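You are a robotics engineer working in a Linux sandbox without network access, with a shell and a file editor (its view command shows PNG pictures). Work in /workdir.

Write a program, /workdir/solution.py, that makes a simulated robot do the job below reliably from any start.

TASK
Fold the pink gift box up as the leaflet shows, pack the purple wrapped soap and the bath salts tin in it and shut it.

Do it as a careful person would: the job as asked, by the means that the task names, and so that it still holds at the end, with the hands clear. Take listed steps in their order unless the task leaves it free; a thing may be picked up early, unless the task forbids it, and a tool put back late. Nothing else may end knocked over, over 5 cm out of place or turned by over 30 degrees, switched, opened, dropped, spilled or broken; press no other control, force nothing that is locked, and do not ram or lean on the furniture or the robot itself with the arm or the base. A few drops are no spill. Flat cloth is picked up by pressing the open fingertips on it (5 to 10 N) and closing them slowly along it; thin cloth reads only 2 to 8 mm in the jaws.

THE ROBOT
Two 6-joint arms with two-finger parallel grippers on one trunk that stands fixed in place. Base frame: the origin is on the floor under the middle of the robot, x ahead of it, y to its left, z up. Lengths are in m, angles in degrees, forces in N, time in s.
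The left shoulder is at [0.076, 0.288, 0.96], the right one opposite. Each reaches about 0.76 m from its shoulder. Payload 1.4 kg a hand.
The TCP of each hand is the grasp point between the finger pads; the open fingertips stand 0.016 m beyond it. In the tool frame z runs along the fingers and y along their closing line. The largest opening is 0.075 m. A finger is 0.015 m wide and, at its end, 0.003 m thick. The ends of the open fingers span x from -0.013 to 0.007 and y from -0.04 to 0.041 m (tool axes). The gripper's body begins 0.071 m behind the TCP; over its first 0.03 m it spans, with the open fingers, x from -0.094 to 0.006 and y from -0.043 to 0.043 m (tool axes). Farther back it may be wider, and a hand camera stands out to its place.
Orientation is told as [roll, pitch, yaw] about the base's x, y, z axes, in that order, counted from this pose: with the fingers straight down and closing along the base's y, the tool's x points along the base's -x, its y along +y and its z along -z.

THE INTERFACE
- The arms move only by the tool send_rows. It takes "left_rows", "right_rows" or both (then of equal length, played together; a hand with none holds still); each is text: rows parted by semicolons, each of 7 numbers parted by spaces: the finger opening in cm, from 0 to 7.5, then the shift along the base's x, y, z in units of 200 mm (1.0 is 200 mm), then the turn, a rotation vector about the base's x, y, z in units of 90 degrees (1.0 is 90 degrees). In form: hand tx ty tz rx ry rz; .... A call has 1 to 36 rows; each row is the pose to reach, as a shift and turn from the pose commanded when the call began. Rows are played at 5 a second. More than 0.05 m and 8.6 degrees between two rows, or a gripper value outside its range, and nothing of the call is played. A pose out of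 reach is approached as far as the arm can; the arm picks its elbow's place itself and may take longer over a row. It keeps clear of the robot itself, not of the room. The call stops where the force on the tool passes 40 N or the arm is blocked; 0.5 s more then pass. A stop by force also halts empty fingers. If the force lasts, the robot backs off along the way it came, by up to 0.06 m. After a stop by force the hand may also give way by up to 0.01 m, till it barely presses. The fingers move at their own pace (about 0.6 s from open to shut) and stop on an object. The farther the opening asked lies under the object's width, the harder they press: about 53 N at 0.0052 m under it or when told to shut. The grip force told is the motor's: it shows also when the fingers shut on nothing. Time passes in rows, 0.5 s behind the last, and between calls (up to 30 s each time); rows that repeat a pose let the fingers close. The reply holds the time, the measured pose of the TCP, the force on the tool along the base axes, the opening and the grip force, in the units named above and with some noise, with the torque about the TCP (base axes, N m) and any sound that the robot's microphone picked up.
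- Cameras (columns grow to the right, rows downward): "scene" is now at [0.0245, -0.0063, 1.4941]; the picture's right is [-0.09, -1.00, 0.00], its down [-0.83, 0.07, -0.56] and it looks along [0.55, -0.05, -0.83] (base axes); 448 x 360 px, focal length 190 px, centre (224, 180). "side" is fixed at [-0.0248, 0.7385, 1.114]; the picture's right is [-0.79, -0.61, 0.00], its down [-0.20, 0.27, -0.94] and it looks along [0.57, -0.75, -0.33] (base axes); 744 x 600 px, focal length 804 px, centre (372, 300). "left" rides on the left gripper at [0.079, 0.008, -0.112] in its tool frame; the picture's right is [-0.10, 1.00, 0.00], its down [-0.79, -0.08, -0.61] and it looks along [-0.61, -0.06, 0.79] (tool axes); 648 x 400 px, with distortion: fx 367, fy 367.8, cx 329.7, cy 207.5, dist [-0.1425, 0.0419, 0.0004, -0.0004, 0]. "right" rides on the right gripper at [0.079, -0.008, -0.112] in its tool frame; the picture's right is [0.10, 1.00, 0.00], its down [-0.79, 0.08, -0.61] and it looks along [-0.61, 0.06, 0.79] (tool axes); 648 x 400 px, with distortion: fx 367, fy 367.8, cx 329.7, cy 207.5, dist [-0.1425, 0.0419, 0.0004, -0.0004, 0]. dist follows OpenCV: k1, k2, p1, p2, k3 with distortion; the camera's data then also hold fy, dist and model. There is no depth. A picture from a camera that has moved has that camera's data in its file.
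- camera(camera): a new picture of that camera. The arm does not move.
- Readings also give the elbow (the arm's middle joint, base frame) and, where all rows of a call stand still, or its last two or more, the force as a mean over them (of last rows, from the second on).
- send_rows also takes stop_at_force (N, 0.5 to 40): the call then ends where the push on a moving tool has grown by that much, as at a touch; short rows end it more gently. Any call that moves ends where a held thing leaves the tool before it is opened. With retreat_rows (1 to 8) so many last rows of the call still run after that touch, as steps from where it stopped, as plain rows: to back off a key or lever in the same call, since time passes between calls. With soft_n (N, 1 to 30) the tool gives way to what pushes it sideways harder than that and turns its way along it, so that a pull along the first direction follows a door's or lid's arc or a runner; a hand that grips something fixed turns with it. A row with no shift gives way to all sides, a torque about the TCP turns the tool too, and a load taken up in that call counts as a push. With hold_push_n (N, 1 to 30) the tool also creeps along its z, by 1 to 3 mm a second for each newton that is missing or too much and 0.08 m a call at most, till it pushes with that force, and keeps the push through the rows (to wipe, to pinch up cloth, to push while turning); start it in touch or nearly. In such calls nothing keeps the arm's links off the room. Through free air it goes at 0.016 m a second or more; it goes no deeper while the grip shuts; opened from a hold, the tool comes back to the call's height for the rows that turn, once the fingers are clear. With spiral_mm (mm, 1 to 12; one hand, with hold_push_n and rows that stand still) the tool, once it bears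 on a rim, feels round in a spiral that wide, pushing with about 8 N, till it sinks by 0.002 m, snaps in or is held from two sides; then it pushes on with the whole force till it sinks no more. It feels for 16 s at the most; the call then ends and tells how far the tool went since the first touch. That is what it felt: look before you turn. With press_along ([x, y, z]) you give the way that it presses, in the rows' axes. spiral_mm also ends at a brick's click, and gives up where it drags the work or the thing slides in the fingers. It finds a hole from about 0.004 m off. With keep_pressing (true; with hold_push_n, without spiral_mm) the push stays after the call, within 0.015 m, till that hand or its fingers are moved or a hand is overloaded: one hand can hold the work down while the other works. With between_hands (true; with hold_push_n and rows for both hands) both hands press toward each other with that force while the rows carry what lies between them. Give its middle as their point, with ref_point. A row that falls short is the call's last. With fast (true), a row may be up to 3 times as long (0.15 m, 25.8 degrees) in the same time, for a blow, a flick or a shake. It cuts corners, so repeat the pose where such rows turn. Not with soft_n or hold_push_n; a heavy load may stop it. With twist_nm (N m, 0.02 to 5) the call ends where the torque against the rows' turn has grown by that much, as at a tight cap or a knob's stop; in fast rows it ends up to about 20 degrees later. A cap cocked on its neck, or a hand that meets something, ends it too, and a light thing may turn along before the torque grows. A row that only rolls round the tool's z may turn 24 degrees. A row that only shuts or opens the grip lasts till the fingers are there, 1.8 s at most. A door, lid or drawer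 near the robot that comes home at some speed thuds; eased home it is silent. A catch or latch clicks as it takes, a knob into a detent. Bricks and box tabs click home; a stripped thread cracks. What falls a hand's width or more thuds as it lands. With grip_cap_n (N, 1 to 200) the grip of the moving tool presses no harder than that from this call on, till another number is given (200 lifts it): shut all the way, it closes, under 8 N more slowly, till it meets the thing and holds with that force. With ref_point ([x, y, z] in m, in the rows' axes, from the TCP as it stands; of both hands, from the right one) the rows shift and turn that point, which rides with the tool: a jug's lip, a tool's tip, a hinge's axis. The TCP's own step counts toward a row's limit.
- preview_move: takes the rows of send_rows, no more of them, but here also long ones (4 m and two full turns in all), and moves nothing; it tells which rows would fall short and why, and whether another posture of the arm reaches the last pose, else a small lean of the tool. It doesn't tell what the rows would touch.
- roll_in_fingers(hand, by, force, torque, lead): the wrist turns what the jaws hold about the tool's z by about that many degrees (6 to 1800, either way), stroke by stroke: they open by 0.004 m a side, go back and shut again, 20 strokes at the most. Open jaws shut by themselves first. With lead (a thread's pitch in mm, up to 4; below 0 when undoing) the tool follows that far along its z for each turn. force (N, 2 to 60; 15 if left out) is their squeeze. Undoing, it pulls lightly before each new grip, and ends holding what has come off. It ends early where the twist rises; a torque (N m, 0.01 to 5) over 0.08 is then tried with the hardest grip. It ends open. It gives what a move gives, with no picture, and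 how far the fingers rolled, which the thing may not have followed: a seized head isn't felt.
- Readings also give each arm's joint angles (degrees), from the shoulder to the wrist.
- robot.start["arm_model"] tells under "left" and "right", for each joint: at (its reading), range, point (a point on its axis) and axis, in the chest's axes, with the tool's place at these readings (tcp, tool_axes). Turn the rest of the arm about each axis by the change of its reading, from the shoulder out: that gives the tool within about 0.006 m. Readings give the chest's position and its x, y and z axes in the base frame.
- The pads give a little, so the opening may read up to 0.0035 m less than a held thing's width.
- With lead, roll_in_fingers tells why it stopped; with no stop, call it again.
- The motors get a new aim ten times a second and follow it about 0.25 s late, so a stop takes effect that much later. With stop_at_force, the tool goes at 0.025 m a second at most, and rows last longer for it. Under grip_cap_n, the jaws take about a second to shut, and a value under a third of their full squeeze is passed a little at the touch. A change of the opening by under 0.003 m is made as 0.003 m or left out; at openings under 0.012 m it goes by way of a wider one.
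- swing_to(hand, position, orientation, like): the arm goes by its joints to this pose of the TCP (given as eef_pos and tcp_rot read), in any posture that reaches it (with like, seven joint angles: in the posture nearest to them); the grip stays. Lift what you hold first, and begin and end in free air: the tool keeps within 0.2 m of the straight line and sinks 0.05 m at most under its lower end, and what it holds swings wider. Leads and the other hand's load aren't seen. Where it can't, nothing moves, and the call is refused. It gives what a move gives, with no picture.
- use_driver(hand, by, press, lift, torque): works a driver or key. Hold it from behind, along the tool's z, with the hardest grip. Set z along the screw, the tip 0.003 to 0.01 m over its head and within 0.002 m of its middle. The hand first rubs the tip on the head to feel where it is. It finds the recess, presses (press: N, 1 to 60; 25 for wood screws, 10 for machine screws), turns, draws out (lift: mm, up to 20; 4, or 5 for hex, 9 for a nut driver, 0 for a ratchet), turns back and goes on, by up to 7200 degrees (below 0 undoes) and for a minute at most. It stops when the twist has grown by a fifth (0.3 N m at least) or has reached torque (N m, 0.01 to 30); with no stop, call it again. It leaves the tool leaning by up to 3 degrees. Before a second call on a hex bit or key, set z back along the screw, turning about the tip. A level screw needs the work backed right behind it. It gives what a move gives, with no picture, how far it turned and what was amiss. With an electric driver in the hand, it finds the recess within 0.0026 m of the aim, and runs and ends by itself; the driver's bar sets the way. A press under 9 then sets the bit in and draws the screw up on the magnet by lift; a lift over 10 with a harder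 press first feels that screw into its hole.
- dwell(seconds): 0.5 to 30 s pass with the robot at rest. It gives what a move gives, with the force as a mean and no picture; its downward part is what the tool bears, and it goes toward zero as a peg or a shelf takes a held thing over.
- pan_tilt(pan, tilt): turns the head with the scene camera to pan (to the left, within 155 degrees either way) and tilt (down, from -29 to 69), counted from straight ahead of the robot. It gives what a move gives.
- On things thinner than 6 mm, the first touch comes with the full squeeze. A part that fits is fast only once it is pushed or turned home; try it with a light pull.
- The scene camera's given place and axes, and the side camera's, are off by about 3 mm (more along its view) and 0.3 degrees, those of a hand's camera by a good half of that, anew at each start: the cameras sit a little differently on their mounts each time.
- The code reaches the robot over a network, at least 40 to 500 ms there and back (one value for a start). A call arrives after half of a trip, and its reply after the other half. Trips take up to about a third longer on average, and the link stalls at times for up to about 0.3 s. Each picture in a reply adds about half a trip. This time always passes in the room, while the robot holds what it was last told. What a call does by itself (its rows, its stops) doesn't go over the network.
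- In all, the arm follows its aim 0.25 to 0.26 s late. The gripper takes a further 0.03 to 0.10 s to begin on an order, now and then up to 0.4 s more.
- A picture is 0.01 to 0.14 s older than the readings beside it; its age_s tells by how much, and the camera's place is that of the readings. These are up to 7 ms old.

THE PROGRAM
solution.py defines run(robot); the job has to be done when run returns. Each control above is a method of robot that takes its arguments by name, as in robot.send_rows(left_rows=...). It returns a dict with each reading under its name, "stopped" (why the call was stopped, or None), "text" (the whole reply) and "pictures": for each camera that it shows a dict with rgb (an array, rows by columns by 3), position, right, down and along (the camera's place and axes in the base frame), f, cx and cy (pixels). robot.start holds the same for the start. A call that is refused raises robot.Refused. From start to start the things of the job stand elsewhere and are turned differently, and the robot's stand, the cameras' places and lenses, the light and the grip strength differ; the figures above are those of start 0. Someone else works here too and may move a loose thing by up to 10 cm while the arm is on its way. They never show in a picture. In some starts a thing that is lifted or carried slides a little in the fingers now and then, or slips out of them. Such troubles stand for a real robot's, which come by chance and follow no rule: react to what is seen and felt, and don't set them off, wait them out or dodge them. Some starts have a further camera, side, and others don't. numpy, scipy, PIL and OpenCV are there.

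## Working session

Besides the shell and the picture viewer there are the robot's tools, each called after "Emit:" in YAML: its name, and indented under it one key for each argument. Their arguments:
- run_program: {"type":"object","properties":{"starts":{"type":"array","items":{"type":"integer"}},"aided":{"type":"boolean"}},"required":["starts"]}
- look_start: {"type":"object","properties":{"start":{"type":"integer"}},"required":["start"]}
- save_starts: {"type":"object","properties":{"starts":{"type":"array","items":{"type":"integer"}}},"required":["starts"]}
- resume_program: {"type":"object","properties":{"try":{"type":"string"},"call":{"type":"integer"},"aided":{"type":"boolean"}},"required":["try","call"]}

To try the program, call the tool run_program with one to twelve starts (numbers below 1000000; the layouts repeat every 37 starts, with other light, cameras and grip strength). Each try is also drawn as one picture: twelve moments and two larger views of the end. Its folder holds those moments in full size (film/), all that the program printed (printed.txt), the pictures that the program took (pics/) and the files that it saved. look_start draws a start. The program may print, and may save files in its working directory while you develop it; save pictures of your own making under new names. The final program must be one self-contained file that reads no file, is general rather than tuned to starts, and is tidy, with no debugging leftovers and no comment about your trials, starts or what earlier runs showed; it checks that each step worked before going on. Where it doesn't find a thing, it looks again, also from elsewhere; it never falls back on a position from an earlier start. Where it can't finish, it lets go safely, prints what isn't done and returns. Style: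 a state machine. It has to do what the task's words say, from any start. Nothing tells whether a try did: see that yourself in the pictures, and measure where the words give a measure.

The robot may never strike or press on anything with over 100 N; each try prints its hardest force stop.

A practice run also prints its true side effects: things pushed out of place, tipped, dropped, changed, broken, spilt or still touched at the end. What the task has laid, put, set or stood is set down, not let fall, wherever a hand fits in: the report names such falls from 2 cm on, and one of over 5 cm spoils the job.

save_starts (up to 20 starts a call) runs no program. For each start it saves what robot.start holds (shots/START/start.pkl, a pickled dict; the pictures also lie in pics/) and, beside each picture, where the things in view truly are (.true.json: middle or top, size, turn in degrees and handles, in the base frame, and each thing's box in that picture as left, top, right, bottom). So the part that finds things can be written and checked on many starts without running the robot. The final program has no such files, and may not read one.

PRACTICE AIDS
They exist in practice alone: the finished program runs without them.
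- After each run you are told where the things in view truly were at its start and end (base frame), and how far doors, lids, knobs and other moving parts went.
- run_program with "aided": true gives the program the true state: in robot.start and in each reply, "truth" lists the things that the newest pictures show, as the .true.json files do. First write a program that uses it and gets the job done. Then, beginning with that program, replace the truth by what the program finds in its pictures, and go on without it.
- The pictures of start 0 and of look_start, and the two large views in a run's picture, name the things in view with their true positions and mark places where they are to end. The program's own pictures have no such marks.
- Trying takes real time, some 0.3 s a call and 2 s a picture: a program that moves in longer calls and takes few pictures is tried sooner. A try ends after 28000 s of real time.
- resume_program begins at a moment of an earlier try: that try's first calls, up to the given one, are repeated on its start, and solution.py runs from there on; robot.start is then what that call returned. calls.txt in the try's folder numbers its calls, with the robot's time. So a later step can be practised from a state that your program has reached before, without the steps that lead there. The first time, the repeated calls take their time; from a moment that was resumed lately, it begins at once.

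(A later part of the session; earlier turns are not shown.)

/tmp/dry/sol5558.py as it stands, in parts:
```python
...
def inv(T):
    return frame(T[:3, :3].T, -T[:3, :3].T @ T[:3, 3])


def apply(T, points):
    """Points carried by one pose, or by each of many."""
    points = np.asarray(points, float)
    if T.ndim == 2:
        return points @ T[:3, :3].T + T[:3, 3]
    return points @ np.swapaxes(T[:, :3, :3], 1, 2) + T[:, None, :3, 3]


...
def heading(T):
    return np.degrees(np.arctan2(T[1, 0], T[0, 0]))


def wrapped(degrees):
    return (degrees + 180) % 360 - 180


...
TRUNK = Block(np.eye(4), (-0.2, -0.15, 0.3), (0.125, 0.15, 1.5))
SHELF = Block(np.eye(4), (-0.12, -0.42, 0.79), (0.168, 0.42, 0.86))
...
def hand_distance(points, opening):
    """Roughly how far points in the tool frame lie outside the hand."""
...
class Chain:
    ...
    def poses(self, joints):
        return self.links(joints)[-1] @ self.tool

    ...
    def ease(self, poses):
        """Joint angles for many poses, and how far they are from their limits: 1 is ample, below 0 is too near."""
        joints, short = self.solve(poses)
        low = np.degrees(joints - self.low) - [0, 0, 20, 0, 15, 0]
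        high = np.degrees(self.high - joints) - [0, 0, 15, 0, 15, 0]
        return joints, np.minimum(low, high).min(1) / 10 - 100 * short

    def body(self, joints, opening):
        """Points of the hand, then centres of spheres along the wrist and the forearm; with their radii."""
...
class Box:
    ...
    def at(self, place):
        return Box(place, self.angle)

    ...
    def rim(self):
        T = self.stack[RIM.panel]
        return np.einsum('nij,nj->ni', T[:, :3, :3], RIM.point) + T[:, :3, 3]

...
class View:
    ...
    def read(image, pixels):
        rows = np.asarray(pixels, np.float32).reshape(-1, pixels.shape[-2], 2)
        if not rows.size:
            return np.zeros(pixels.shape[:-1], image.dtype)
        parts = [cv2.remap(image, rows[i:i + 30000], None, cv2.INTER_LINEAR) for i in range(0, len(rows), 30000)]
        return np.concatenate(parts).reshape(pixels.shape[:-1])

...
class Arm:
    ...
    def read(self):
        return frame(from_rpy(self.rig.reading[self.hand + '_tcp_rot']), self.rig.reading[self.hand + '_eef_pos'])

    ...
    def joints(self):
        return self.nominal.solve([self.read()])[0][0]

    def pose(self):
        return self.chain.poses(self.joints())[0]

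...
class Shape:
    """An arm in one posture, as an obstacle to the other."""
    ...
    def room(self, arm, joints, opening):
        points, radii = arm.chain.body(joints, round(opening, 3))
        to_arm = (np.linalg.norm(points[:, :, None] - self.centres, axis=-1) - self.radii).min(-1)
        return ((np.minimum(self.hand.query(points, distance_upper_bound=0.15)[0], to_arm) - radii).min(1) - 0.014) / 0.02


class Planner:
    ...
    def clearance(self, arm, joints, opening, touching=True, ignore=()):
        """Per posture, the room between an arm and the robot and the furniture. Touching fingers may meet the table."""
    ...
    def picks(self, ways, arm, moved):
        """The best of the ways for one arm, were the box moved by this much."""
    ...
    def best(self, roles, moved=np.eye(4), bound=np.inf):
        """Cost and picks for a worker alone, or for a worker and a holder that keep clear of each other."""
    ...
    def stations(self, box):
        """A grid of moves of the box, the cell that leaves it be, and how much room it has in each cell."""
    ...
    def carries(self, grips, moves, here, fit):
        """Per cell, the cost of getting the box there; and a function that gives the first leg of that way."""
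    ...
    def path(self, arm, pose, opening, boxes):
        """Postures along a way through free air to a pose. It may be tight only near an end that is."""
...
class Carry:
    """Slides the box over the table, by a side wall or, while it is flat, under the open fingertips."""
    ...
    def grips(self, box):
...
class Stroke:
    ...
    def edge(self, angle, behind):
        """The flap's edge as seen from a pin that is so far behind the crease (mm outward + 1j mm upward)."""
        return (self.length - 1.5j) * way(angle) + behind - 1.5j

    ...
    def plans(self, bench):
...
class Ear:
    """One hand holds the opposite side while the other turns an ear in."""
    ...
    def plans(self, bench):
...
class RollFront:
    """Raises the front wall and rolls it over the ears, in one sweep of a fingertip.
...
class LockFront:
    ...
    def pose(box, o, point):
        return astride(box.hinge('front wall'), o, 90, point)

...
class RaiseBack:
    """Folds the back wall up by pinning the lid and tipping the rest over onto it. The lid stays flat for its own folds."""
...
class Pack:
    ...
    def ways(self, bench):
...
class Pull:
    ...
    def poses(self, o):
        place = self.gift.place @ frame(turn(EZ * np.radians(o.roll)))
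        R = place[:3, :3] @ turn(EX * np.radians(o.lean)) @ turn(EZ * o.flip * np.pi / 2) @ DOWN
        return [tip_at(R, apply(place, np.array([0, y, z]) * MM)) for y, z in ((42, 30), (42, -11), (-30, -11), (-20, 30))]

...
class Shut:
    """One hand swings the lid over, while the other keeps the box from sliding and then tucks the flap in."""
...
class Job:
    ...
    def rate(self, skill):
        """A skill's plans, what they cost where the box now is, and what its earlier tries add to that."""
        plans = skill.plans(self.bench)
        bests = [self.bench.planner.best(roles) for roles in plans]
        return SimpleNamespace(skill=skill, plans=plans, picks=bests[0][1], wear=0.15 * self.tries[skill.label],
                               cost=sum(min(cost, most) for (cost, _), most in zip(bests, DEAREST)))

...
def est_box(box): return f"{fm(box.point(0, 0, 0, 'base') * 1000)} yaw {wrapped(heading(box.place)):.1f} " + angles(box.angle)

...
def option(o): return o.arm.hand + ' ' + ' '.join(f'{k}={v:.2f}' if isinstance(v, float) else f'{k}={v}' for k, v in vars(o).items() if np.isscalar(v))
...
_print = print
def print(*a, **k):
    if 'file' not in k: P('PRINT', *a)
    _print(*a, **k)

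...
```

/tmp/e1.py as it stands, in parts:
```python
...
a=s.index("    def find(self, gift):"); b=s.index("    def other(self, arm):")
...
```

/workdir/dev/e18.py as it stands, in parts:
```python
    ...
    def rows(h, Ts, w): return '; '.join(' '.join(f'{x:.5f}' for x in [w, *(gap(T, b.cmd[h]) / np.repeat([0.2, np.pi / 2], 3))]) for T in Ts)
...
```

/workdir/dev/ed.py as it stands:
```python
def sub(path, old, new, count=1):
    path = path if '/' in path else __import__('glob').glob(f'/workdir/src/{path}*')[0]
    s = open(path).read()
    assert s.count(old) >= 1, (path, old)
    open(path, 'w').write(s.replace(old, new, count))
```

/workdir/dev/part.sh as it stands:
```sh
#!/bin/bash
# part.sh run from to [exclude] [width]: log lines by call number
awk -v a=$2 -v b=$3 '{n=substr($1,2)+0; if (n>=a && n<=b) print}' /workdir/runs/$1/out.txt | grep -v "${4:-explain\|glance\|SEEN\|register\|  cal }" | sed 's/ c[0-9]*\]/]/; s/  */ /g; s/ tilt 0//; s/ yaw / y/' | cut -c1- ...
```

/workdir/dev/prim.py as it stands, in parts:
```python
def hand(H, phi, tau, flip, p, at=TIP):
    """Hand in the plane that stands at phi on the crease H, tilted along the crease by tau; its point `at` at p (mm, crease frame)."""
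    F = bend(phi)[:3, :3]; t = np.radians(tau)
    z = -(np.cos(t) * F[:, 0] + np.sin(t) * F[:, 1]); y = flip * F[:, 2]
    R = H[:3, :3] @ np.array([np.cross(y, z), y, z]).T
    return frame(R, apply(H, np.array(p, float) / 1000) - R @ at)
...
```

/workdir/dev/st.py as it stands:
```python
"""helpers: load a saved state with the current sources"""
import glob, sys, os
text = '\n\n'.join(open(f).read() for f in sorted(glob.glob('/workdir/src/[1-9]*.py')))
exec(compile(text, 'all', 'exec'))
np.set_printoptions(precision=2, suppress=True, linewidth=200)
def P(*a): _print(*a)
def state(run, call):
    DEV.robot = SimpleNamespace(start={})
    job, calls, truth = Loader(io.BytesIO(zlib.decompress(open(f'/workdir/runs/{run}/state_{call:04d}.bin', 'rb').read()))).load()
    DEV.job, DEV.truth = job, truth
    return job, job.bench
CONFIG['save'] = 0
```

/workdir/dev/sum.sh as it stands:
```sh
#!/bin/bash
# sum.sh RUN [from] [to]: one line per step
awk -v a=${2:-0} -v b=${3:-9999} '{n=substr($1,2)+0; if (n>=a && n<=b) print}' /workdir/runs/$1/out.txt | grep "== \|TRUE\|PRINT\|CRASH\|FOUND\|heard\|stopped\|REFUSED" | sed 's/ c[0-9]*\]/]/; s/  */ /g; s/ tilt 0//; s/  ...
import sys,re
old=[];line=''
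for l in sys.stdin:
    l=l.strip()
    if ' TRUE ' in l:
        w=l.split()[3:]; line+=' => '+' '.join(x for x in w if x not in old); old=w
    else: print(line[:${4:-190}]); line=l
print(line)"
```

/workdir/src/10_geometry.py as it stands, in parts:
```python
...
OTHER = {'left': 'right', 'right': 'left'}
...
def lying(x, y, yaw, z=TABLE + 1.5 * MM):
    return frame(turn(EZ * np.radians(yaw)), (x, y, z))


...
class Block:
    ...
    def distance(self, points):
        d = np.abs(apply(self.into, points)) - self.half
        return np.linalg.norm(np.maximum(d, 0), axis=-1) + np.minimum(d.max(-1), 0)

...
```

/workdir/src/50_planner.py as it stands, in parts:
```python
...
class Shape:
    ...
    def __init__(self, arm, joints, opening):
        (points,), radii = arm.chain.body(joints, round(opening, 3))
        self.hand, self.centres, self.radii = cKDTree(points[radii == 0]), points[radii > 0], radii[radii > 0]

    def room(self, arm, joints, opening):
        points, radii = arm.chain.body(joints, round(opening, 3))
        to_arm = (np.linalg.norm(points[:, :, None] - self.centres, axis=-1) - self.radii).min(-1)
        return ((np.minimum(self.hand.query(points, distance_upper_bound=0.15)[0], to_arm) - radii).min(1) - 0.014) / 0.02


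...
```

```bash
cd /workdir; cat dev/rolls.py | head -30; python3 dev/rolls.py 101 098 | cut -c1-220
```

```text
import sys,glob,re
for r in sys.argv[1:]:
  for f in sorted(glob.glob(f'/workdir/runs/{r}*/out.txt')):
    L=open(f).read().splitlines(); 
    for i,l in enumerate(L):
        if 'WORK roll' in l:
            pre=[x for x in L[:i] if 'TRUE' in x][-1]
            j=next((k for k in range(i,len(L)) if 'TRUE' in L[k]),len(L)-1)
            seg=L[i:j]; 
            t=next((k for k,x in enumerate(seg) if ' tuck:' in x),len(seg))
            ps=[re.search(r' p -?\d+,-?\d+,(-\d+)',x) for x in seg[:t] if re.search(r'w(5\d|4\d|3\d) p',x)]
            ps=[-int(p[1]) for p in ps if p and p[1]!='-2']
            g=lambda s,ks:' '.join(w for w in s.split() if w.split('=')[0] in ks)
            print(f.split('/')[-2][:],l.split(']')[0].split()[0][1:],'yaw',pre.split('yaw ')[1].split()[0],l.split('in ')[1].replace('cost','c').replace('flip','f').replace('tilt','t').replace('side=','').replace('.00','')[:62],'|',g(pre,('fw','rs','ls')),'|',','.join(map(str,ps[:14])),'|',g(L[j],('fw','wt','iw')),'click'*any('click' in x and 'heard' in x for x in seg))
101_start10 256 yaw -7.0 right f=1 t=0 y=0 c=0.05 | left left side f=1 t=-40 y=-20 c=0. | rs=80 ls=80 | 5,5,5,5,5 | fw=90 wt=80 iw=99 click
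101_start11 240 yaw -157.0 left f=-1 t=0 y=0 c=0 | right right side f=-1 t=40 y=20 c=0.33 | rs=75 ls=81 | 5,5,5,5,5 | fw=90 wt=80 iw=99 click
101_start14 237 yaw 27.0 right f=1 t=-30 y=-30 c=0.72 | left right side f=-1 t=20 y=20  | rs=73 ls=80 | 5,5,5,5,5 | fw=90 wt=75 iw=104 
101_start16 207 yaw -32.0 right f=1 t=0 y=0 c=0.04 | left left side f=-1 t=-0 y=-20 c=0 | rs=80 ls=76 | 5,5,5,8,8,11,11,14,5,5,8,8,11,11 | fw=50 wt=24 
101_start16 329 yaw -32.0 right f=1 t=0 y=0 c=0.03 | left left side f=-1 t=-0 y=-20 c=0 | fw=50 rs=74 ls=77 | 5,5,5,8,8,11,11,5,5,8,8,11,11,14 | fw=47 wt=24 
101_start16 411 yaw -34.0 right f=1 t=0 y=0 c=0.04 | left left side f=-1 t=-0 y=-20 c=0. | fw=47 rs=72 ls=77 | 5,5,5,8,8,11,11,5,5,8,8,11,11,14 | fw=47 wt=24 
101_start16 508 yaw -20.0 right f=1 t=0 y=0 c=0.06 | left left side f=1 t=-40 y=-20 c=0. | fw=46 rs=70 ls=76 | 5,5,5,5,5 | fw=13 wt=23 
101_start16 545 yaw -20.0 right f=1 t=0 y=0 c=0.06 | left left side f=1 t=-40 y=-20 c=0. | fw=13 rs=70 ls=77 | 5,5,5,5,5 | fw=12 wt=23 
101_start16 582 yaw -21.0 right f=1 t=0 y=0 c=0.04 | left left side f=1 t=-40 y=-20 c=0. | fw=12 rs=72 ls=77 | 5,5,5,5,5 | fw=12 wt=23 
101_start16 621 yaw -21.0 right f=1 t=0 y=0 c=0.04 | left left side f=1 t=-40 y=-20 c=0. | fw=12 rs=73 ls=77 | 5,5,5,5,5 | fw=12 wt=23 
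101_start19 240 yaw -25.0 right f=1 t=0 y=0 c=0.04 | left left side f=1 t=-40 y=-10 c=0. | rs=80 ls=80 | 5,5,5,5,5 | fw=90 wt=81 iw=98 click
101_start2 270 yaw 7.0 right f=1 t=-30 y=-15 c=0.64 | left right side f=1 t=0 y=20 c= | rs=79 ls=78 | 5,5,5,5,5 | fw=90 wt=73 iw=106 
101_start4 271 yaw -28.0 right f=1 t=0 y=0 c=0.02 | left left side f=1 t=-40 y=-10 c=0. | rs=82 ls=79 | 5,5,5,5,5 | fw=90 wt=81 iw=98 click
101_start6 297 yaw -13.0 right f=1 t=0 y=0 c=0.07 | left left side f=1 t=-40 y=-20 c=0. | rs=83 ls=77 | 5,5,5,5,5 | fw=90 wt=80 iw=99 click
101_start9 287 yaw 0.0 right f=1 t=0 y=0 c=0.05 | left left side f=1 t=-40 y=-20 c=0. | rs=81 ls=81 | 5,5,5,5,5 | fw=90 wt=80 iw=99 click
098_start1 274 yaw 35.0 right f=1 t=-30 y=-30 c=0.73 | left right side f=-1 t=20 y=20  | rs=74 ls=77 | 5,5,5,5,5 | fw=90 wt=70 iw=108 
098_start15 240 yaw -12.0 right f=1 t=0 y=0 c=0.03 | left left side f=1 t=-40 y=-20 c=0. | rs=80 ls=78 | 5,5,5,5,5 | fw=90 wt=81 iw=98 click
098_start20 228 yaw -46.0 right f=-1 t=15 y=30 c=0.51 | left left side f=-1 t=-0 y=-20 c | rs=82 ls=79 | 5,5,5,5,5 | fw=90 wt=82 iw=97 click
098_start24 256 yaw -14.0 right f=1 t=0 y=0 c=0.47 | left left side f=1 t=-40 y=-10 c=0. | rs=74 ls=79 | 5,5,5,5,5 | fw=90 wt=78 iw=101 
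098_start33 247 yaw -156.0 left f=-1 t=0 y=0 c=0 | right right side f=-1 t=40 y=20 c=0.22 | rs=79 ls=79 | 5,5,5,5,5 | fw=90 wt=80 iw=99 click
098_start34 264 yaw 12.0 right f=1 t=-30 y=-15 c=0.64 | left right side f=1 t=0 y=20 c= | rs=79 ls=78 | 5,5,5,5,5 | fw=90 wt=80 iw=99 click
098_start5 248 yaw -162.0 left f=-1 t=0 y=0 c=0 | right right side f=-1 t=40 y=20 c=0.23 | rs=78 ls=82 | 5,5,5,5,5 | fw=90 wt=81 iw=98 click
098_start7 261 yaw -149.0 left f=-1 t=0 y=0 c=0.03 | right right side f=-1 t=40 y=20 c=0 | rs=81 ls=73 | 5,5,5,5,5 | fw=90 wt=82 iw=98 click
```

```bash
cd /workdir; ls runs/101_start16/film; ls runs/101_start16 | grep "my_0[23]" | tr '\n' ' '; c=271; dev/part.sh 101_start4 $((c+8)) $((c+24)) "explain\|register" 170;  dev/part.sh 098_start20 236 252 "explain\|register" 170; dev/part.sh 101_start16 337 352 "explain\|register" 170
```

```text
00_0s.png
01_36s.png
02_96s.png
03_148s.png
04_265s.png
05_401s.png
06_664s.png
07_915s.png
08_1142s.png
09_1353s.png
10_1671s.png
11_1882s.png
my_0207_left.jpg my_0210_left.jpg my_0216_right.jpg my_0325_left.jpg my_0327_right.jpg my_0329_right.jpg my_0332_left.jpg my_0338_right.jpg [279 t918] do:880 l miss -1,-1,1 w2 p 0,0,-2 F 2,-1,1 446,59,722 ls=73
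[281 t926] glance n 87/100 share 0.87 score 2254 missed [] view [ 0.6 -1.1 1.4 0.1 -0.2 -0.2] box 0,1
[282 t928] do:889 l miss 1,-3,2 w2 p 0,0,-2 F -3,0,4 444,62,733 t=9 bw=9
[283 t930] do:890 r miss 3,5,5 w0 F -3,-3,1 446,64,733 fw=-2
[284 t933] do:891 l miss 0,-5,2 w2 p 0,0,-10 F 2,2,9 447,65,726 y=-28.0 t=3 fw=8 wt=4 iw=3 ls=76 bw=0
[285 t936] do:892 r miss -2,-5,-1 w0 p 1,2,1 F -4,-4,-1 448,65,723 t=1 fw=72 wt=8 iw=7 rs=70 rfe=82 ls=74 lfe=84
[286 t938] do:893 l miss 0,-5,2 w2 p 0,0,-10 F -3,3,12 447,65,722 rfe=83 ls=90 lfe=88
[287 t942] do:894 r miss -2,1,-1 w55 p 0,0,-5 F -1,-2,5 447,66,721 t=0 fw=90 wt=66 iw=14 rs=83 rfe=106 lfe=90
[288 t943] do:899 r miss -1,1,5 w55 p 0,0,-5 F 0,0,3 wt=92 iw=12 rs=90 rfe=94
[289 t944] do:899 r miss -1,1,1 w52 p 0,0,-5 F 1,0,6 447,66,722 wt=97 iw=16 rfe=90
[290 t946] do:899 r miss -2,0,3 w45 p 0,0,-5 F -3,-2,5 447,65,722 iw=34
[291 t947] do:899 r miss -4,-3,3 w37 p 0,0,-5 F 0,0,5 iw=46
[292 t949] do:905 r miss -1,2,9 w18 F 4,2,-2 448,66,722 y=-27.0 t=1 fw=89 wt=80 iw=87 rs=88
[293 t951] tuck:797 r miss -4,-1,8 w18 F 4,2,-3 448,65,723 ls=91
[294 t953] tuck:798 r miss -1,2,8 w8 F 0,0,-4 447,65,723 fw=90 wt=71 iw=110
[295 t955] tuck:801 r miss -1,4,12 w8 p 0,0,-20 F 3,3,15 447,65,721 y=-28.0 t=0 wt=70 ls=90
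[238 t823] glance n 69/79 share 0.87 score 1955 missed [] view [ 1.8 0.7 0.2 0.1 -0.2 -0.5] box -1,0
[239 t825] do:887 l miss 2,-2,2 w2 p 0,0,-2 F -5,1,2 478,64,733 t=9 bw=9
[240 t828] do:888 r miss 6,5,6 w0 F -2,-3,1 479,65,733 fw=-2
[241 t830] do:889 l miss 2,-3,2 w2 p 0,0,-10 F 2,1,8 480,65,729 y=-45.0 t=5 fw=6 wt=3 iw=3 bw=2 ls=78
[242 t834] do:890 r miss -3,-5,0 w0 p 2,1,1 F -5,-4,0 482,66,726 t=3 fw=68 wt=9 iw=8 rs=70 rfe=81 ls=76 lfe=83 bw=0
[243 t836] do:891 l miss 0,-3,2 w2 p 0,0,-10 F -4,1,11 481,66,725 fw=70 wt=8 iw=7 ls=92 lfe=89
[244 t840] do:892 r miss -2,0,-3 w55 p 0,0,-5 F -2,-2,5 483,67,721 y=-44.0 t=0 fw=90 wt=62 iw=13 rs=81 rfe=106 ls=90 lfe=90
[245 t841] do:897 r miss -1,1,4 w55 p 0,0,-5 F -3,-2,4 wt=91 iw=12 rs=90 rfe=94
[246 t843] do:897 r miss -1,1,-2 w52 p 0,0,-5 F 0,0,6 wt=97 iw=14 rfe=90
[247 t844] do:897 r miss -4,-2,1 w44 p 0,0,-5 F -1,-3,4 iw=32
[248 t846] do:897 r miss -7,-3,7 w37 p 0,0,-5 F -3,-1,4 482,66,722 y=-45.0 iw=48
[249 t848] stopped: stopped in row 4 (right hand): the held thing left the tool; the commanded pose is now the
[251 t850] do:903 r miss 1,5,5 w18 F 4,3,-2 wt=79 iw=100 rs=89
[252 t852] tuck:795 r miss -2,2,1 w18 F 5,2,0 wt=80 iw=99
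[338 t1005] glance n 92/102 share 0.90 score 1724 missed [] view [ 0.3 0.3 1.1 0.2 -0.4 0.1] box 0,0
[339 t1008] do:890 r miss 0,3,2 w0 F -2,-2,2 452,86,722 fw=49
[340 t1010] do:891 l miss 1,-2,1 w2 p 0,0,-10 F 1,1,8 lfe=73
[341 t1014] do:892 r miss -22,-25,-17 w0 p 2,4,1 F -5,-4,0 452,86,721 fw=50 rs=72 rfe=73 lfe=74
[342 t1016] do:893 l miss 1,0,1 w2 p 0,0,-10 F -3,1,10 fw=47 rfe=71 ls=89 lfe=86
[343 t1019] do:894 r miss -12,-15,-3 w55 p 1,2,-5 F -3,-3,5 
[344 t1021] do:899 r miss -4,-11,-7 w55 p 0,0,-5 F 1,0,8 452,86,722
[345 t1022] do:902 r miss -6,-4,5 w55 p 1,1,-2 F -2,-3,0 452,86,721
[346 t1024] do:899 r miss -4,-8,-8 w55 p 1,1,-5 F 4,0,8 452,86,722
[347 t1025] do:902 r miss -5,-2,4 w55 p 1,1,-2 F 4,4,-1 452,86,721
[348 t1027] do:899 r miss -2,-7,-7 w55 p 1,2,-8 F 0,-3,10 452,86,722
[349 t1028] do:902 r miss -6,-4,5 w55 p 1,1,-2 F 5,2,0 452,86,721
[350 t1030] do:899 r miss -1,-8,-6 w55 p 1,2,-8 F 1,-4,9 452,86,722
[351 t1032] do:902 r miss -7,-3,3 w55 p 1,1,-2 F -2,-2,-2 452,86,721
[352 t1033] do:899 r miss -2,-11,-5 w55 p 2,3,-11 F 0,-6,11 452,86,722
```

```bash
cd /workdir; python3 - <<'E'
import cv2, numpy as np
r='runs/101_start16/'
ims=[cv2.imread(r+f) for f in ('film/07_915s.png','my_0216_right.jpg','my_0325_left.jpg','my_0329_right.jpg')]
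print([i.shape for i in ims])
ims=[cv2.resize(i,(760,470)) for i in ims]
cv2.imwrite('view/a.png',np.vstack([np.hstack(ims[:2]),np.hstack(ims[2:])]))
E
dev/part.sh 101_start16 253 329 "explain\|register" 150 | awk '/wt=|fw=|iw=|SEEN|TRUE|tuck|PRINT/' | tail -32
```

```text
[(400, 640, 3), (400, 648, 3), (400, 648, 3), (400, 648, 3)]
[292 t876] tuck:797 r miss 17,-4,-30 w18 F -3,-4,10 451,86,721 fw=82 wt=15 rfe=87
[293 t879] tuck:798 r miss 17,-4,-30 w2 F 2,-1,12 fw=90 iw=-2 rfe=90 lfe=90 wt=0
[294 t881] tuck:801 r miss 20,-1,-24 w2 p 0,0,-20 F -2,-2,31 
[295 t883] tuck:803 r miss 19,-1,-23 w3 p 0,0,-20 F -2,-3,30 
[296 t884] tuck:803 r miss 20,-1,-25 w3 p 0,0,-20 F 2,-2,29 wt=2 iw=0
[297 t886] tuck:803 r miss 21,-3,-24 w3 p 0,0,-20 F 0,-3,29 451,86,722 fw=89 wt=5 rfe=89
[298 t888] tuck:804 r miss -1,-1,-5 w3 F 4,4,0 
[299 t891] tuck:797 r miss 18,-3,-18 w18 F 3,0,6 452,87,721 fw=79 wt=15 rfe=86 lfe=89
[300 t893] tuck:798 r miss 17,-3,-17 w2 F 2,0,7 452,87,722 fw=88 wt=4 rfe=89 lfe=90
[301 t895] tuck:801 r miss 18,-2,-14 w2 p 0,0,-20 F 0,-1,25 452,87,721
[302 t897] tuck:803 r miss 19,-2,-14 w3 p 0,0,-20 F 1,-3,26 
[303 t899] tuck:803 r miss 18,-2,-14 w3 p 0,0,-20 F 0,-3,25 
[304 t900] tuck:803 r miss 19,-2,-14 w3 p 0,0,-20 F 1,-2,24 fw=87 wt=7
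[305 t903] tuck:804 r miss 0,0,-4 w3 F -2,-2,0 452,87,722 wt=9 rfe=88 lfe=89
[306 t906] tuck:797 r miss 19,-4,-32 w18 F 0,-2,12 452,87,721 fw=79 wt=15 rfe=86
[307 t908] tuck:798 r miss 18,-5,-32 w2 F -1,-4,12 453,88,721 fw=88 wt=4 rfe=89 lfe=90
[308 t910] tuck:801 r miss 21,-2,-25 w2 p 0,0,-20 F 0,-4,30 fw=89 wt=3
[309 t912] tuck:803 r miss 21,-2,-26 w3 p 0,0,-20 F 0,-2,30 
[310 t913] tuck:803 r miss 21,-2,-26 w3 p 0,0,-20 F 1,-4,30 fw=88 wt=4
[311 t915] tuck:803 r miss 21,-3,-25 w3 p 0,0,-20 F -1,-4,28 wt=6
[312 t917] tuck:804 r miss -1,-1,-7 w3 F -2,0,1 452,88,722 wt=5
[313 t920] tuck:797 r miss 18,-4,-19 w18 F -3,-4,6 453,88,721 fw=78 wt=15 rfe=86 lfe=89
[314 t922] tuck:798 r miss 17,-4,-19 w2 F 0,-1,8 453,88,722 fw=88 wt=4 rfe=89 lfe=90
[315 t924] tuck:801 r miss 18,-3,-16 w2 p 0,0,-20 F 1,-2,25 453,88,721
[316 t926] tuck:803 r miss 17,-3,-16 w3 p 0,0,-20 F -2,-4,26 
[317 t928] tuck:803 r miss 17,-3,-16 w3 p 0,0,-20 F -1,-4,26 
[318 t929] tuck:803 r miss 19,-2,-15 w3 p 0,0,-20 F 2,-2,26 fw=87 wt=8 lfe=89
[319 t932] tuck:804 r miss -1,-1,-5 w3 F 4,3,0 453,88,722 wt=9 rfe=88
[320 t933] let_:564 r miss -1,0,-5 w30 F 2,2,0 fw=71 wt=18 rfe=83 lfe=88
[321 t935] let_:565 r miss -9,-6,0 w30 F -6,-5,0 fw=50 wt=24 rfe=74 lfe=87
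[329 t972] SEEN 453,91,721 y-31.8 fw=51 wt=11 iw=13 rs=73 rfe=74 rbe=85 ls=77 lfe=76 lbe=88
[329 t972] TRUE 454,88,722 y-32.0 fw=50 wt=24 rs=74 rfe=74 rbe=87 ls=77 lfe=76 lbe=88
```

View /workdir/view/a.png

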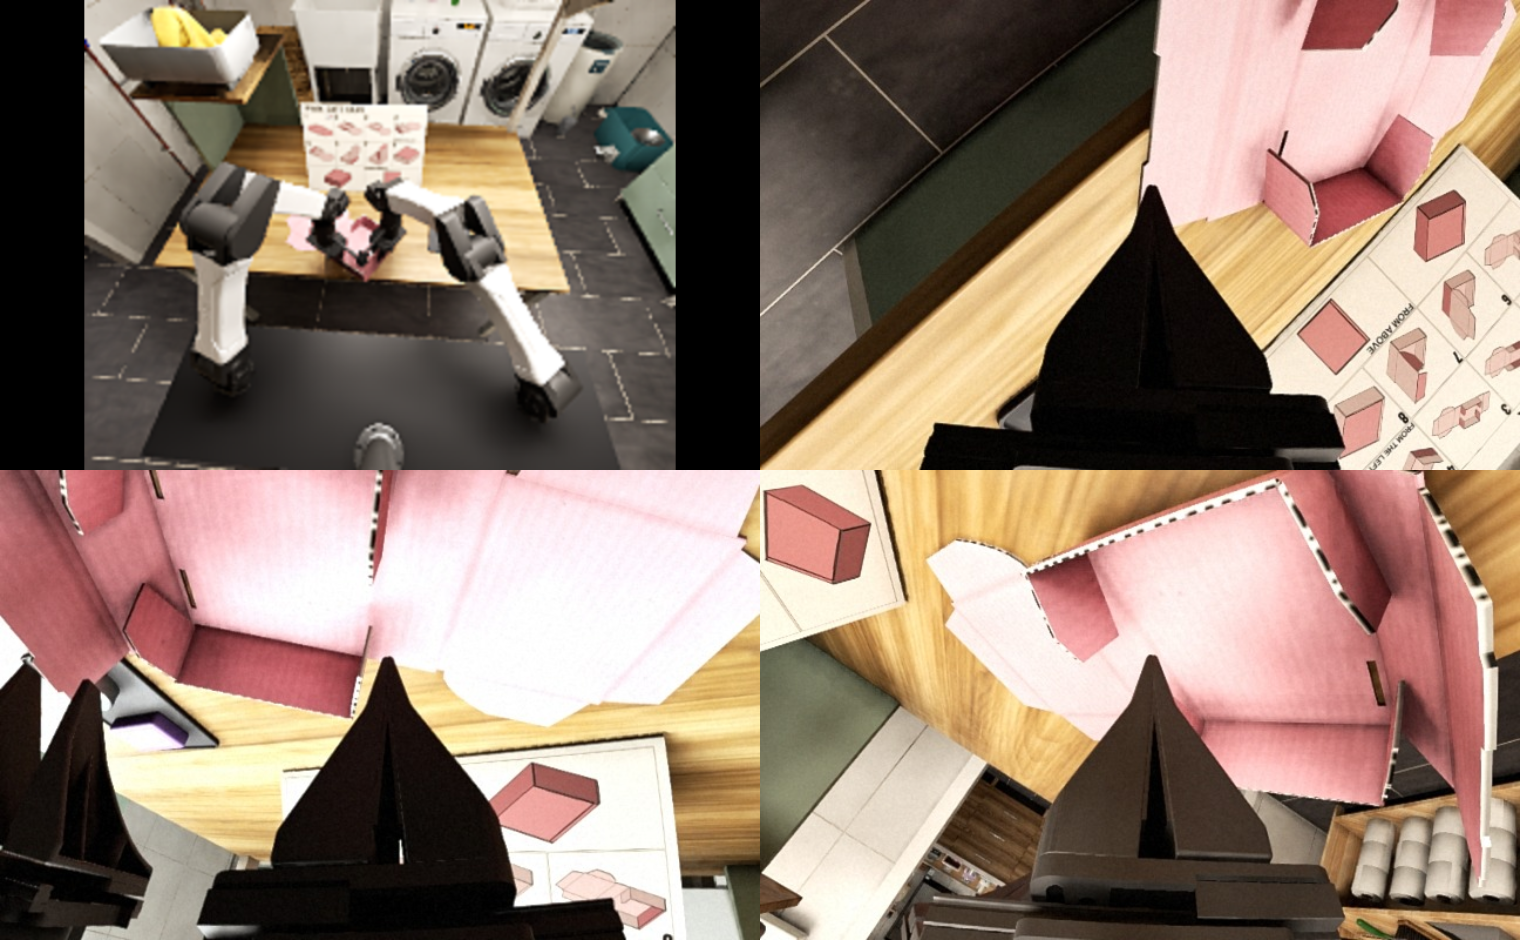

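```bash
cd /workdir; cat > /tmp/a.py <<'E'
exec(open('/workdir/dev/st.py').read())
for run,call in (('101_start16',207),('098_start20',228),('101_start4',271)):
    job,b=state(run,call); sk=RollFront(); pl=sk.plans(b); cost,(o,h)=b.planner.best(pl[0])
    _print(run,cost,option(o),option(h)); _print(np.degrees(o.joints[4:]).round(), np.degrees(h.joints[-1]).round())
    sh=Shape(h.arm,h.joints[-1],0.003)
    _print('gap mm',(sh.room(o.arm,o.joints,0.055)*20+14).round())
    pts,r=o.arm.chain.body(o.joints[5],0.055); pts=pts[0]
    hp,hr=h.arm.chain.body(h.joints[-1],0.003); hp=hp[0]
    d=np.linalg.norm(pts[:,None]-hp,axis=-1)-r[:,None]-hr; i,j=np.unravel_index(d.argmin(),d.shape)
    _print('closest',d.min()*1000,'worker',apply(inv(o.poses[5]),pts[i])*1000,'holder',apply(inv(h.poses[-1]),hp[j])*1000)
    _print('worker x in box',(inv(b.box.place)@o.poses[5])[:3,0],'holder x',(inv(b.box.place)@h.poses[-1])[:3,0])
    _print('clear',b.planner.clearance(o.arm,o.joints,0.055))
E
python3 /tmp/a.py; grep -n "^2[12][0-9] \|^ *22[0-9]" runs/101_start16/calls.txt | head -3 | cut -c1-300; python3 -c "
import cv2
i=cv2.imread('/workdir/runs/101_start16/film/07_915s.png')[130:330,200:440]
cv2.imwrite('/workdir/view/a.png',cv2.resize(i,None,fx=4,fy=4,interpolation=cv2.INTER_CUBIC))"
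```

```text
101_start16 0.7929281613779732 right flip=1 tilt=0 y=0 cost=0.04 left side=left side flip=-1 tilt=-0.00 y=-20.00 cost=0.00
[[36. 60. 51. 71. 88. 68.]
 [37. 64. 50. 68. 88. 69.]
 [36. 65. 57. 60. 88. 68.]] [ 19.  38. 105.  38.  90.  76.]
gap mm [150. 120.  73.  29.  26.  18.  17.]
closest 18.410952283996526 worker [  62.05  -21.98 -122.  ] holder [ 101.95  -22.   -122.  ]
worker x in box [-1.  0.  0.] holder x [ 0. -1.  0.]
clear [1.3  2.52 2.27 3.59 3.86 4.18 4.29]
098_start20 0.7728462621433866 right flip=-1 tilt=15 y=30 cost=0.51 left side=left side flip=-1 tilt=-0.00 y=-20.00 cost=0.02
[[  35.   60.   50.   73.   73. -101.]
 [  36.   64.   49.   70.   73. -101.]
 [  36.   65.   56.   62.   73. -101.]] [18. 46. 90. 42. 89. 62.]
gap mm [283. 111.  63.  28.  25.  25.  31.]
closest 25.482482458471303 worker [-93.97   0.   -70.99] holder [  82.    -22.01 -102.  ]
worker x in box [ 0.97 -0.   -0.26] holder x [ 0. -1.  0.]
clear [1.75 2.06 1.71 3.5  3.81 4.19 3.67]
101_start4 0.7142946802678674 right flip=1 tilt=0 y=0 cost=0.02 left side=left side flip=1 tilt=-40.00 y=-10.00 cost=0.64
[[35. 57. 57. 68. 90. 67.]
 [35. 61. 56. 65. 90. 67.]
 [35. 63. 62. 57. 90. 67.]] [  18.   43.  100.   48.   51. -104.]
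gap mm [290. 248. 123.  38.  34.  33.  38.]
closest 33.09558968602869 worker [  81.96   21.98 -102.  ] holder [-94.     0.   -70.98]
worker x in box [-1. -0.  0.] holder x [ 0.01  0.77 -0.64]
clear [2.03 1.72 3.2  3.93 4.17 4.51 4.7 ]
210:210 722.9 s camera
211:211 724.9 s send_rows
212:212 725.9 s send_rows
```

View /workdir/view/a.png

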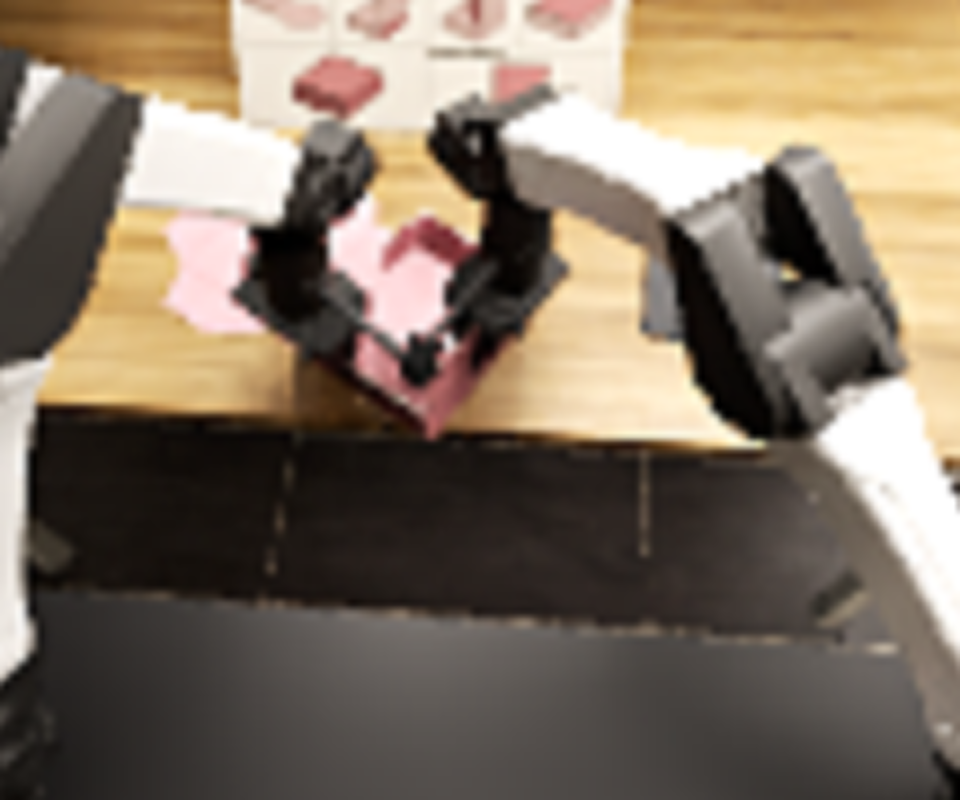

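```bash
cd /workdir; export OMP_NUM_THREADS=1 OPENBLAS_NUM_THREADS=1; cat > /tmp/a.py <<'E'
exec(open('/workdir/dev/st.py').read())
import re
res=collections.defaultdict(list)
for run in sorted(glob.glob('/workdir/runs/101_start*'))+sorted(glob.glob('/workdir/runs/098_start*'))[:4]:
    run=run.split('/')[-1]
    for l in open(f'/workdir/runs/{run}/out.txt'):
        m=re.match(r'\[(\d+) .*== WORK (.*?) (left|right) (flip|cost).*\|',l)
        if not m or not os.path.exists(f'/workdir/runs/{run}/state_{int(m[1]):04d}.bin'): continue
        job,b=state(run,int(m[1]))
        lab=m[2]
        if job.tries[lab]: continue
        sk=RollFront() if 'roll' in lab else Shut() if 'shut' in lab else RaiseBack() if 'back wall' in lab else Ear(lab[9:],112 if 'front' in lab else 156)
        pl=sk.plans(b); cost,pk=b.planner.best(pl[0])
        if not pk: continue
        o,h=pk
        old=Shape(h.arm,h.joints[-1],pl[0][1].opening).room(o.arm,o.joints,pl[0][0].opening).min()*20+14
        pts,r=o.arm.chain.body(o.joints,pl[0][0].opening)
        new=(hand_distance(apply(inv(h.poses[-1]),pts),pl[0][1].opening)-r).min()*1000
        res[lab.split()[-1]].append((round(new),round(old),run[1:3]+'_'+run[9:]))
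for k,v in res.items(): _print(k,sorted(v)[:9],len(v))
E
timeout 560 python3 /tmp/a.py
```

```text
ear [(1, 30, '01_9'), (9, 35, '01_6'), (10, 32, '01_4'), (14, 34, '01_19'), (17, 35, '01_16'), (20, 38, '01_10'), (20, 44, '98_24'), (21, 27, '01_11'), (22, 32, '01_14')] 70
in [(-2, 17, '01_16'), (22, 33, '01_19'), (22, 33, '01_4'), (22, 33, '98_24'), (24, 25, '98_20'), (24, 36, '01_2'), (27, 39, '01_10'), (27, 39, '01_11'), (27, 39, '01_6')] 13
up [(28, 43, '98_20'), (41, 36, '01_10'), (42, 33, '01_4'), (43, 38, '01_19'), (43, 42, '01_14'), (43, 43, '01_2'), (44, 46, '98_15'), (51, 64, '01_11'), (53, 57, '98_1')] 12
lid [(49, 58, '01_4'), (50, 58, '01_10'), (50, 58, '01_9'), (50, 58, '98_15'), (50, 59, '01_14'), (50, 59, '01_19'), (50, 59, '98_24'), (51, 59, '98_20'), (51, 60, '01_11')] 10
```

```bash
cd /workdir; dev/sum.sh 101_start18 | sed -n '8,40p' | cut -c1-190
```

```text
[86 t269] stopped: stopped in row 13 (left hand): the held thing left the tool; the commanded pose is now the => 328,142,722 y-158.0 ls=33
[96 t293]  left side left f-1 t0 y=12 d0 m44 c0.34 => 327,142,722 ls=82
[108 t338] == CARRY for right front ear left left side f-1 t-0 y=-0 c0 -> 385,222,721 y157.1 rs => 381,220,722 y158.0 ls=80
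[118 t366]  right front ear left f-1 t85 y=3 c0 | right left side f1 t-40 y=-20 c0.22
[138 t420]  right front ear left f-1 t85 y=3 c0 | right left side f1 t-40 y=-20 c0.22 => 381,222,722 y157.0 rfe=63
[156 t471] == CARRY for left front ear left left side f-1 t-0 y=-0 c0 -> 320,104,721 y-142.2 r => 315,104,722 y-143.0 ls=78
[168 t515]  left front ear left f-1 t-85 y=-3 c0.02 | right right side f1 t20 y=20 c0.23 => 317,106,722 rs=78 ls=79 lfe=62
[189 t577] == CARRY for right back ear left left side f-1 t-20 y=-0 c0.10 -> 415,183,721 y157.4 rs => 412,186,722 y158.0 ls=76
[202 t623]  right back ear left f1 t-105 y=-3 c0.33 | right left side f1 t-40 y=-20 c0.25 => 414,188,722 rs=77 rbe=88 ls=79
[221 t686] PRINT Setback: no way to left back ear => 
[224 t697] PRINT Setback: no way to left back ear => 
[231 t716] PRINT Setback: no way to left back ear => 
[232 t716] == CARRY for left back ear left left side f-1 t-20 y=-0 c0.10 -> 332,111,721 y173.6 rs
[241 t755] PRINT Setback: the left arm cannot follow
[255 t786] PRINT Setback: the box is lost
[258 t793] PRINT Setback: the table, the leaflet, the tray or the box is not to be seen
[260 t795] PRINT Setback: the table, the leaflet, the tray or the box is not to be seen
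[262 t797] PRINT Setback: the table, the leaflet, the tray or the box is not to be seen
[264 t799] PRINT Setback: the table, the leaflet, the tray or the box is not to be seen
[266 t801] PRINT Setback: the table, the leaflet, the tray or the box is not to be seen
[268 t803] PRINT Setback: the table, the leaflet, the tray or the box is not to be seen
[270 t805] PRINT Setback: the table, the leaflet, the tray or the box is not to be seen
[270 t805] PRINT Not done: left back ear and all that follows.
```

```bash
cd /workdir; export OMP_NUM_THREADS=1 OPENBLAS_NUM_THREADS=1; python3 - <<'E'
exec(open('/workdir/dev/ed.py').read())
sub('50','''        self.hand, self.centres, self.radii = cKDTree(points[radii == 0]), points[radii > 0], radii[radii > 0]
''','''        self.tool, self.opening = arm.chain.poses(joints)[0], opening
        self.centres, self.radii = points[radii > 0], radii[radii > 0]
''')
sub('50','''        return ((np.minimum(self.hand.query(points, distance_upper_bound=0.15)[0], to_arm) - radii).min(1) - 0.014) / 0.02
''','''        to_hand = hand_distance(apply(inv(self.tool), points), self.opening)
        return (np.minimum(to_hand - 0.003, to_arm - 0.014) - radii).min(1) / 0.02
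''')
E
grep -n cKDTree src/*.py; cat > /tmp/a.py <<'E'
exec(open('/workdir/dev/st.py').read())
import time
for call in (221,224,231):
    job,b=state('101_start18',call); pl=b.planner
    _print(est_box(b.box), 'leaflet',pl.things['leaflet'].pose[:3,3],'tray',pl.things['tray'].pose[:3,3], 'legs',job.legs)
    sk=Ear('left back ear',156); w=job.rate(sk); _print('options',[len(r.options) for r in w.plans[0]],[r.cost.min() for r in w.plans[0]],w.cost)
    moves,here,fit=pl.stations(b.box); g=Carry().grips(b.box); way_there,leg=pl.carries(g,moves,here,fit)
    _print('fit here',fit[here],'free',(fit>0).sum(),'reachable',np.isfinite(way_there).sum(),'grips',len(g.options))
    M=moves.reshape(-1,4,4)
    ys=collections.Counter(round(wrapped(heading(M[c]@b.box.place))) for c in np.flatnonzero(np.isfinite(way_there)))
    _print(sorted(ys.items()))
    ys=collections.Counter(round(wrapped(heading(M[c]@b.box.place))) for c in np.flatnonzero(fit.ravel()>0))
    _print(sorted(ys.items()))
    good=[]
    for c in np.flatnonzero(fit.ravel()>0):
        cost,pk=pl.best(w.plans[0],M[c],3)
        if pk: good.append((round(cost,2),round(way_there[c],2),est_box(b.box.at(M[c]@b.box.place))[:22]))
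    _print(len(good),sorted(good)[:4],[g for g in sorted(good) if np.isfinite(g[1])][:4])
E
timeout 560 python3 /tmp/a.py
```

```text
src/10_geometry.py:22:from scipy.spatial import cKDTree
412,187,721 yaw 158.3 rs=77 rfe=63 rbe=87 ls=79 lfe=61 leaflet [0.71 0.07 0.76] tray [ 0.42 -0.27  0.73] legs 0
options [11, 24] [np.float64(0.0032216990660469944), np.float64(0.0)] 9
fit here 0.7351960296897664 free 763 reachable 763 grips 16
[(-172, 50), (-157, 35), (-142, 22), (-127, 7), (-97, 2), (-82, 5), (-67, 15), (-52, 30), (-37, 44), (-22, 72), (-7, 81), (8, 93), (23, 64), (38, 36), (53, 19), (68, 14), (83, 11), (98, 10), (113, 13), (128, 12), (143, 26), (158, 47), (173, 55)]
[(-172, 50), (-157, 35), (-142, 22), (-127, 7), (-97, 2), (-82, 5), (-67, 15), (-52, 30), (-37, 44), (-22, 72), (-7, 81), (8, 93), (23, 64), (38, 36), (53, 19), (68, 14), (83, 11), (98, 10), (113, 13), (128, 12), (143, 26), (158, 47), (173, 55)]
0 [] []
413,187,721 yaw 158.2 rs=78 rfe=63 rbe=87 ls=79 lfe=61 leaflet [0.71 0.07 0.76] tray [ 0.42 -0.27  0.73] legs 0
options [11, 24] [np.float64(0.0032216990660469944), np.float64(0.0)] 9
fit here 0.6631723317646521 free 759 reachable 759 grips 16
[(-172, 50), (-157, 35), (-142, 22), (-127, 6), (-112, 1), (-97, 2), (-82, 5), (-67, 15), (-52, 30), (-37, 44), (-22, 72), (-7, 81), (8, 92), (23, 64), (38, 36), (53, 18), (68, 14), (83, 11), (98, 10), (113, 13), (128, 12), (143, 25), (158, 46), (173, 55)]
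[(-172, 50), (-157, 35), (-142, 22), (-127, 6), (-112, 1), (-97, 2), (-82, 5), (-67, 15), (-52, 30), (-37, 44), (-22, 72), (-7, 81), (8, 92), (23, 64), (38, 36), (53, 18), (68, 14), (83, 11), (98, 10), (113, 13), (128, 12), (143, 25), (158, 46), (173, 55)]
0 [] []
413,190,721 yaw 158.4 rs=78 rfe=63 rbe=86 ls=78 lfe=63 leaflet [0.71 0.07 0.76] tray [ 0.42 -0.27  0.73] legs 0
options [11, 24] [np.float64(0.0032216990660469944), np.float64(0.0)] 9
fit here 0.7227665102250111 free 775 reachable 775 grips 16
[(-172, 52), (-157, 36), (-142, 22), (-127, 7), (-97, 2), (-82, 5), (-67, 16), (-52, 30), (-37, 44), (-22, 72), (-7, 84), (8, 93), (23, 64), (38, 36), (53, 20), (68, 14), (83, 11), (98, 12), (113, 13), (128, 12), (143, 25), (158, 47), (173, 58)]
[(-172, 52), (-157, 36), (-142, 22), (-127, 7), (-97, 2), (-82, 5), (-67, 16), (-52, 30), (-37, 44), (-22, 72), (-7, 84), (8, 93), (23, 64), (38, 36), (53, 20), (68, 14), (83, 11), (98, 12), (113, 13), (128, 12), (143, 25), (158, 47), (173, 58)]
0 [] []
```

```bash
cd /workdir; export OMP_NUM_THREADS=1 OPENBLAS_NUM_THREADS=1; sed -i '/cKDTree/d' src/10_geometry.py; cat > /tmp/a.py <<'E'
exec(open('/workdir/dev/st.py').read())
job,b=state('101_start18',221); pl=b.planner
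sk=Ear('left back ear',156); w=job.rate(sk); roles=w.plans[0]
_print([(o.flip,o.tilt,round(c,2)) for o,c in zip(roles[0].options,roles[0].cost)])
moves,here,fit=pl.stations(b.box); M=moves.reshape(-1,4,4); rows=[]
for c in np.flatnonzero(fit.ravel()>0):
    for hand,arm in pl.arms.items():
        W=pl.picks(roles[0],arm,M[c])
        if not W: continue
        H=pl.picks(roles[1],pl.arms[OTHER[hand]],M[c])
        if not H: rows.append((-9,est_box(b.box.at(M[c]@b.box.place))[:22],hand,round(W[0].cost,2),None)); continue
        best=max((Shape(h.arm,h.joints[-1],roles[1].opening).room(arm,o.joints,roles[0].opening).min(),i,j) for i,o in enumerate(W) for j,h in enumerate(H))
        rows.append((round(best[0],2),est_box(b.box.at(M[c]@b.box.place))[:22],hand,option(W[best[1]]),option(H[best[2]])))
_print(len(rows),collections.Counter(r[2] for r in rows))
for r in sorted(rows,key=lambda r:-r[0])[:8]: _print(r)
_print(pl.edge[:3,3], pl.things['leaflet'].pose[:3,3])
for p in ((420,62,2),(400,62,2),(380,62,2),(360,62,2),(380,100,-15)):
    m=lying(p[0]/1000,p[1]/1000,p[2])@inv(b.box.place); c,pk=pl.best(roles,m); pts=apply(m,b.box.rim[::2])
    _print(p,c,pk and [option(o) for o in pk],[round(bl.distance(pts).min()*1000) for bl in (TRUNK,SHELF,*pl.things.values())])
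E
timeout 560 python3 /tmp/a.py; grep SURVEY runs/101_start{18,6}/out.txt | cut -c1-300 | head -3
```

```text
[(-1, np.float64(85.0), np.float64(0.0)), (1, np.float64(85.0), np.float64(0.04)), (-1, np.float64(75.0), np.float64(0.1)), (1, np.float64(75.0), np.float64(0.12)), (-1, np.float64(95.0), np.float64(0.12)), (1, np.float64(65.0), np.float64(0.2)), (-1, np.float64(65.0), np.float64(0.22)), (-1, np.float64(105.0), np.float64(0.24)), (1, np.float64(95.0), np.float64(0.3)), (1, np.float64(55.0), np.float64(0.3)), (-1, np.float64(115.0), np.float64(0.67))]
151 Counter({'left': 148, 'right': 3})
(-9, '272,107,721 yaw -171.7', 'right', np.float64(0.07), None)
(-9, '272,267,721 yaw -171.7', 'left', np.float64(0.65), None)
(-9, '272,307,721 yaw -171.7', 'left', np.float64(0.24), None)
(-9, '272,307,721 yaw -156.7', 'left', np.float64(1.02), None)
(-9, '272,347,721 yaw -171.7', 'left', np.float64(0.08), None)
(-9, '272,347,721 yaw -156.7', 'left', np.float64(0.37), None)
(-9, '292,107,721 yaw 173.3 ', 'right', np.float64(0.76), None)
(-9, '292,107,721 yaw -171.7', 'right', np.float64(0.27), None)
[ 0.21 -0.    0.72] [0.71 0.07 0.76]
(420, 62, 2) inf None [189, 141, 19, 77, 248, 294]
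(400, 62, 2) inf None [171, 124, 36, 78, 254, 304]
(380, 62, 2) inf None [153, 108, 54, 79, 262, 316]
(360, 62, 2) inf None [137, 93, 71, 81, 271, 329]
(380, 100, -15) inf None [138, 109, 6, 108, 257, 263]
runs/101_start18/out.txt:[4 t4 c1] SURVEY 356,158,721 yaw -159.4  | true 357,158,721 yaw -160.0 tilt 0  | edge 212,-4 {'leaflet': '708,66,757', 'tray': '416,-266,733', 'roof': '894,527,1165', 'wall': '912,808,1020'}
runs/101_start6/out.txt:[4 t4 c1] SURVEY 352,247,721 yaw -150.0  | true 350,246,721 yaw -150.0 tilt 0  | edge 212,1 {'leaflet': '727,100,757', 'tray': '400,-219,733', 'roof': '897,562,1165', 'wall': '917,842,1020'}
```

```bash
cd /workdir; export OMP_NUM_THREADS=1 OPENBLAS_NUM_THREADS=1; cat > /tmp/a.py <<'E'
exec(open('/workdir/dev/st.py').read())
for run,call in (('101_start18',221),('101_start6',264)):
    job,b=state(run,call); pl=b.planner
    sk=Ear('left back ear',156); roles=sk.plans(b)[0]
    m=lying(.42,.062,2)@inv(b.box.place); arm=pl.arms['right']; ways=roles[1]
    _print(np.degrees(arm.nominal.zero-arm.chain.zero))
    for o,poses,c in zip(ways.options,m@ways.poses,ways.cost):
        j,e=arm.chain.ease(poses)
        if e.min()>-1.5: _print(o.flip,o.tilt,o.y,round(c,2),e,np.degrees(j[-1]).round(),pl.clearance(arm,j,0.026))
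    _print([option(o) for o in pl.picks(roles[0],pl.arms['left'],m)])
E
timeout 560 python3 /tmp/a.py
```

```text
[-0.4   0.6  -0.02 -0.52 -1.21 -0.13]
[]
[ 0.53  1.27 -0.29 -3.76 -0.66 -5.41]
-1 -20.0 20.0 0.11 [-1.24 -1.15] [ 30.  88.  14.  77.  70. 126.] [3.01 2.25]
-1 -20.0 0.0 0.11 [-0.4  -0.59] [ 28.  80.  30.  70.  70. 124.] [2.7  1.97]
-1 -20.0 -25.0 0.13 [-0.13 -0.33] [ 26.  74.  41.  65.  69. 121.] [2.5  1.76]
1 -40.0 20.0 0.22 [1.22 0.39] [ 32.  81.  26.  58.  53. -46.] [3.17 2.53]
1 -40.0 0.0 0.22 [1.97 1.57] [ 30.  75.  38.  54.  53. -48.] [3.1  2.48]
1 -40.0 -25.0 0.23 [2.62 2.42] [ 28.  71.  46.  51.  52. -51.] [2.97 2.24]
['left flip=-1 tilt=85.00 y=3.00 cost=0.08', 'left flip=-1 tilt=75.00 y=3.00 cost=0.33', 'left flip=-1 tilt=65.00 y=3.00 cost=0.51']
```

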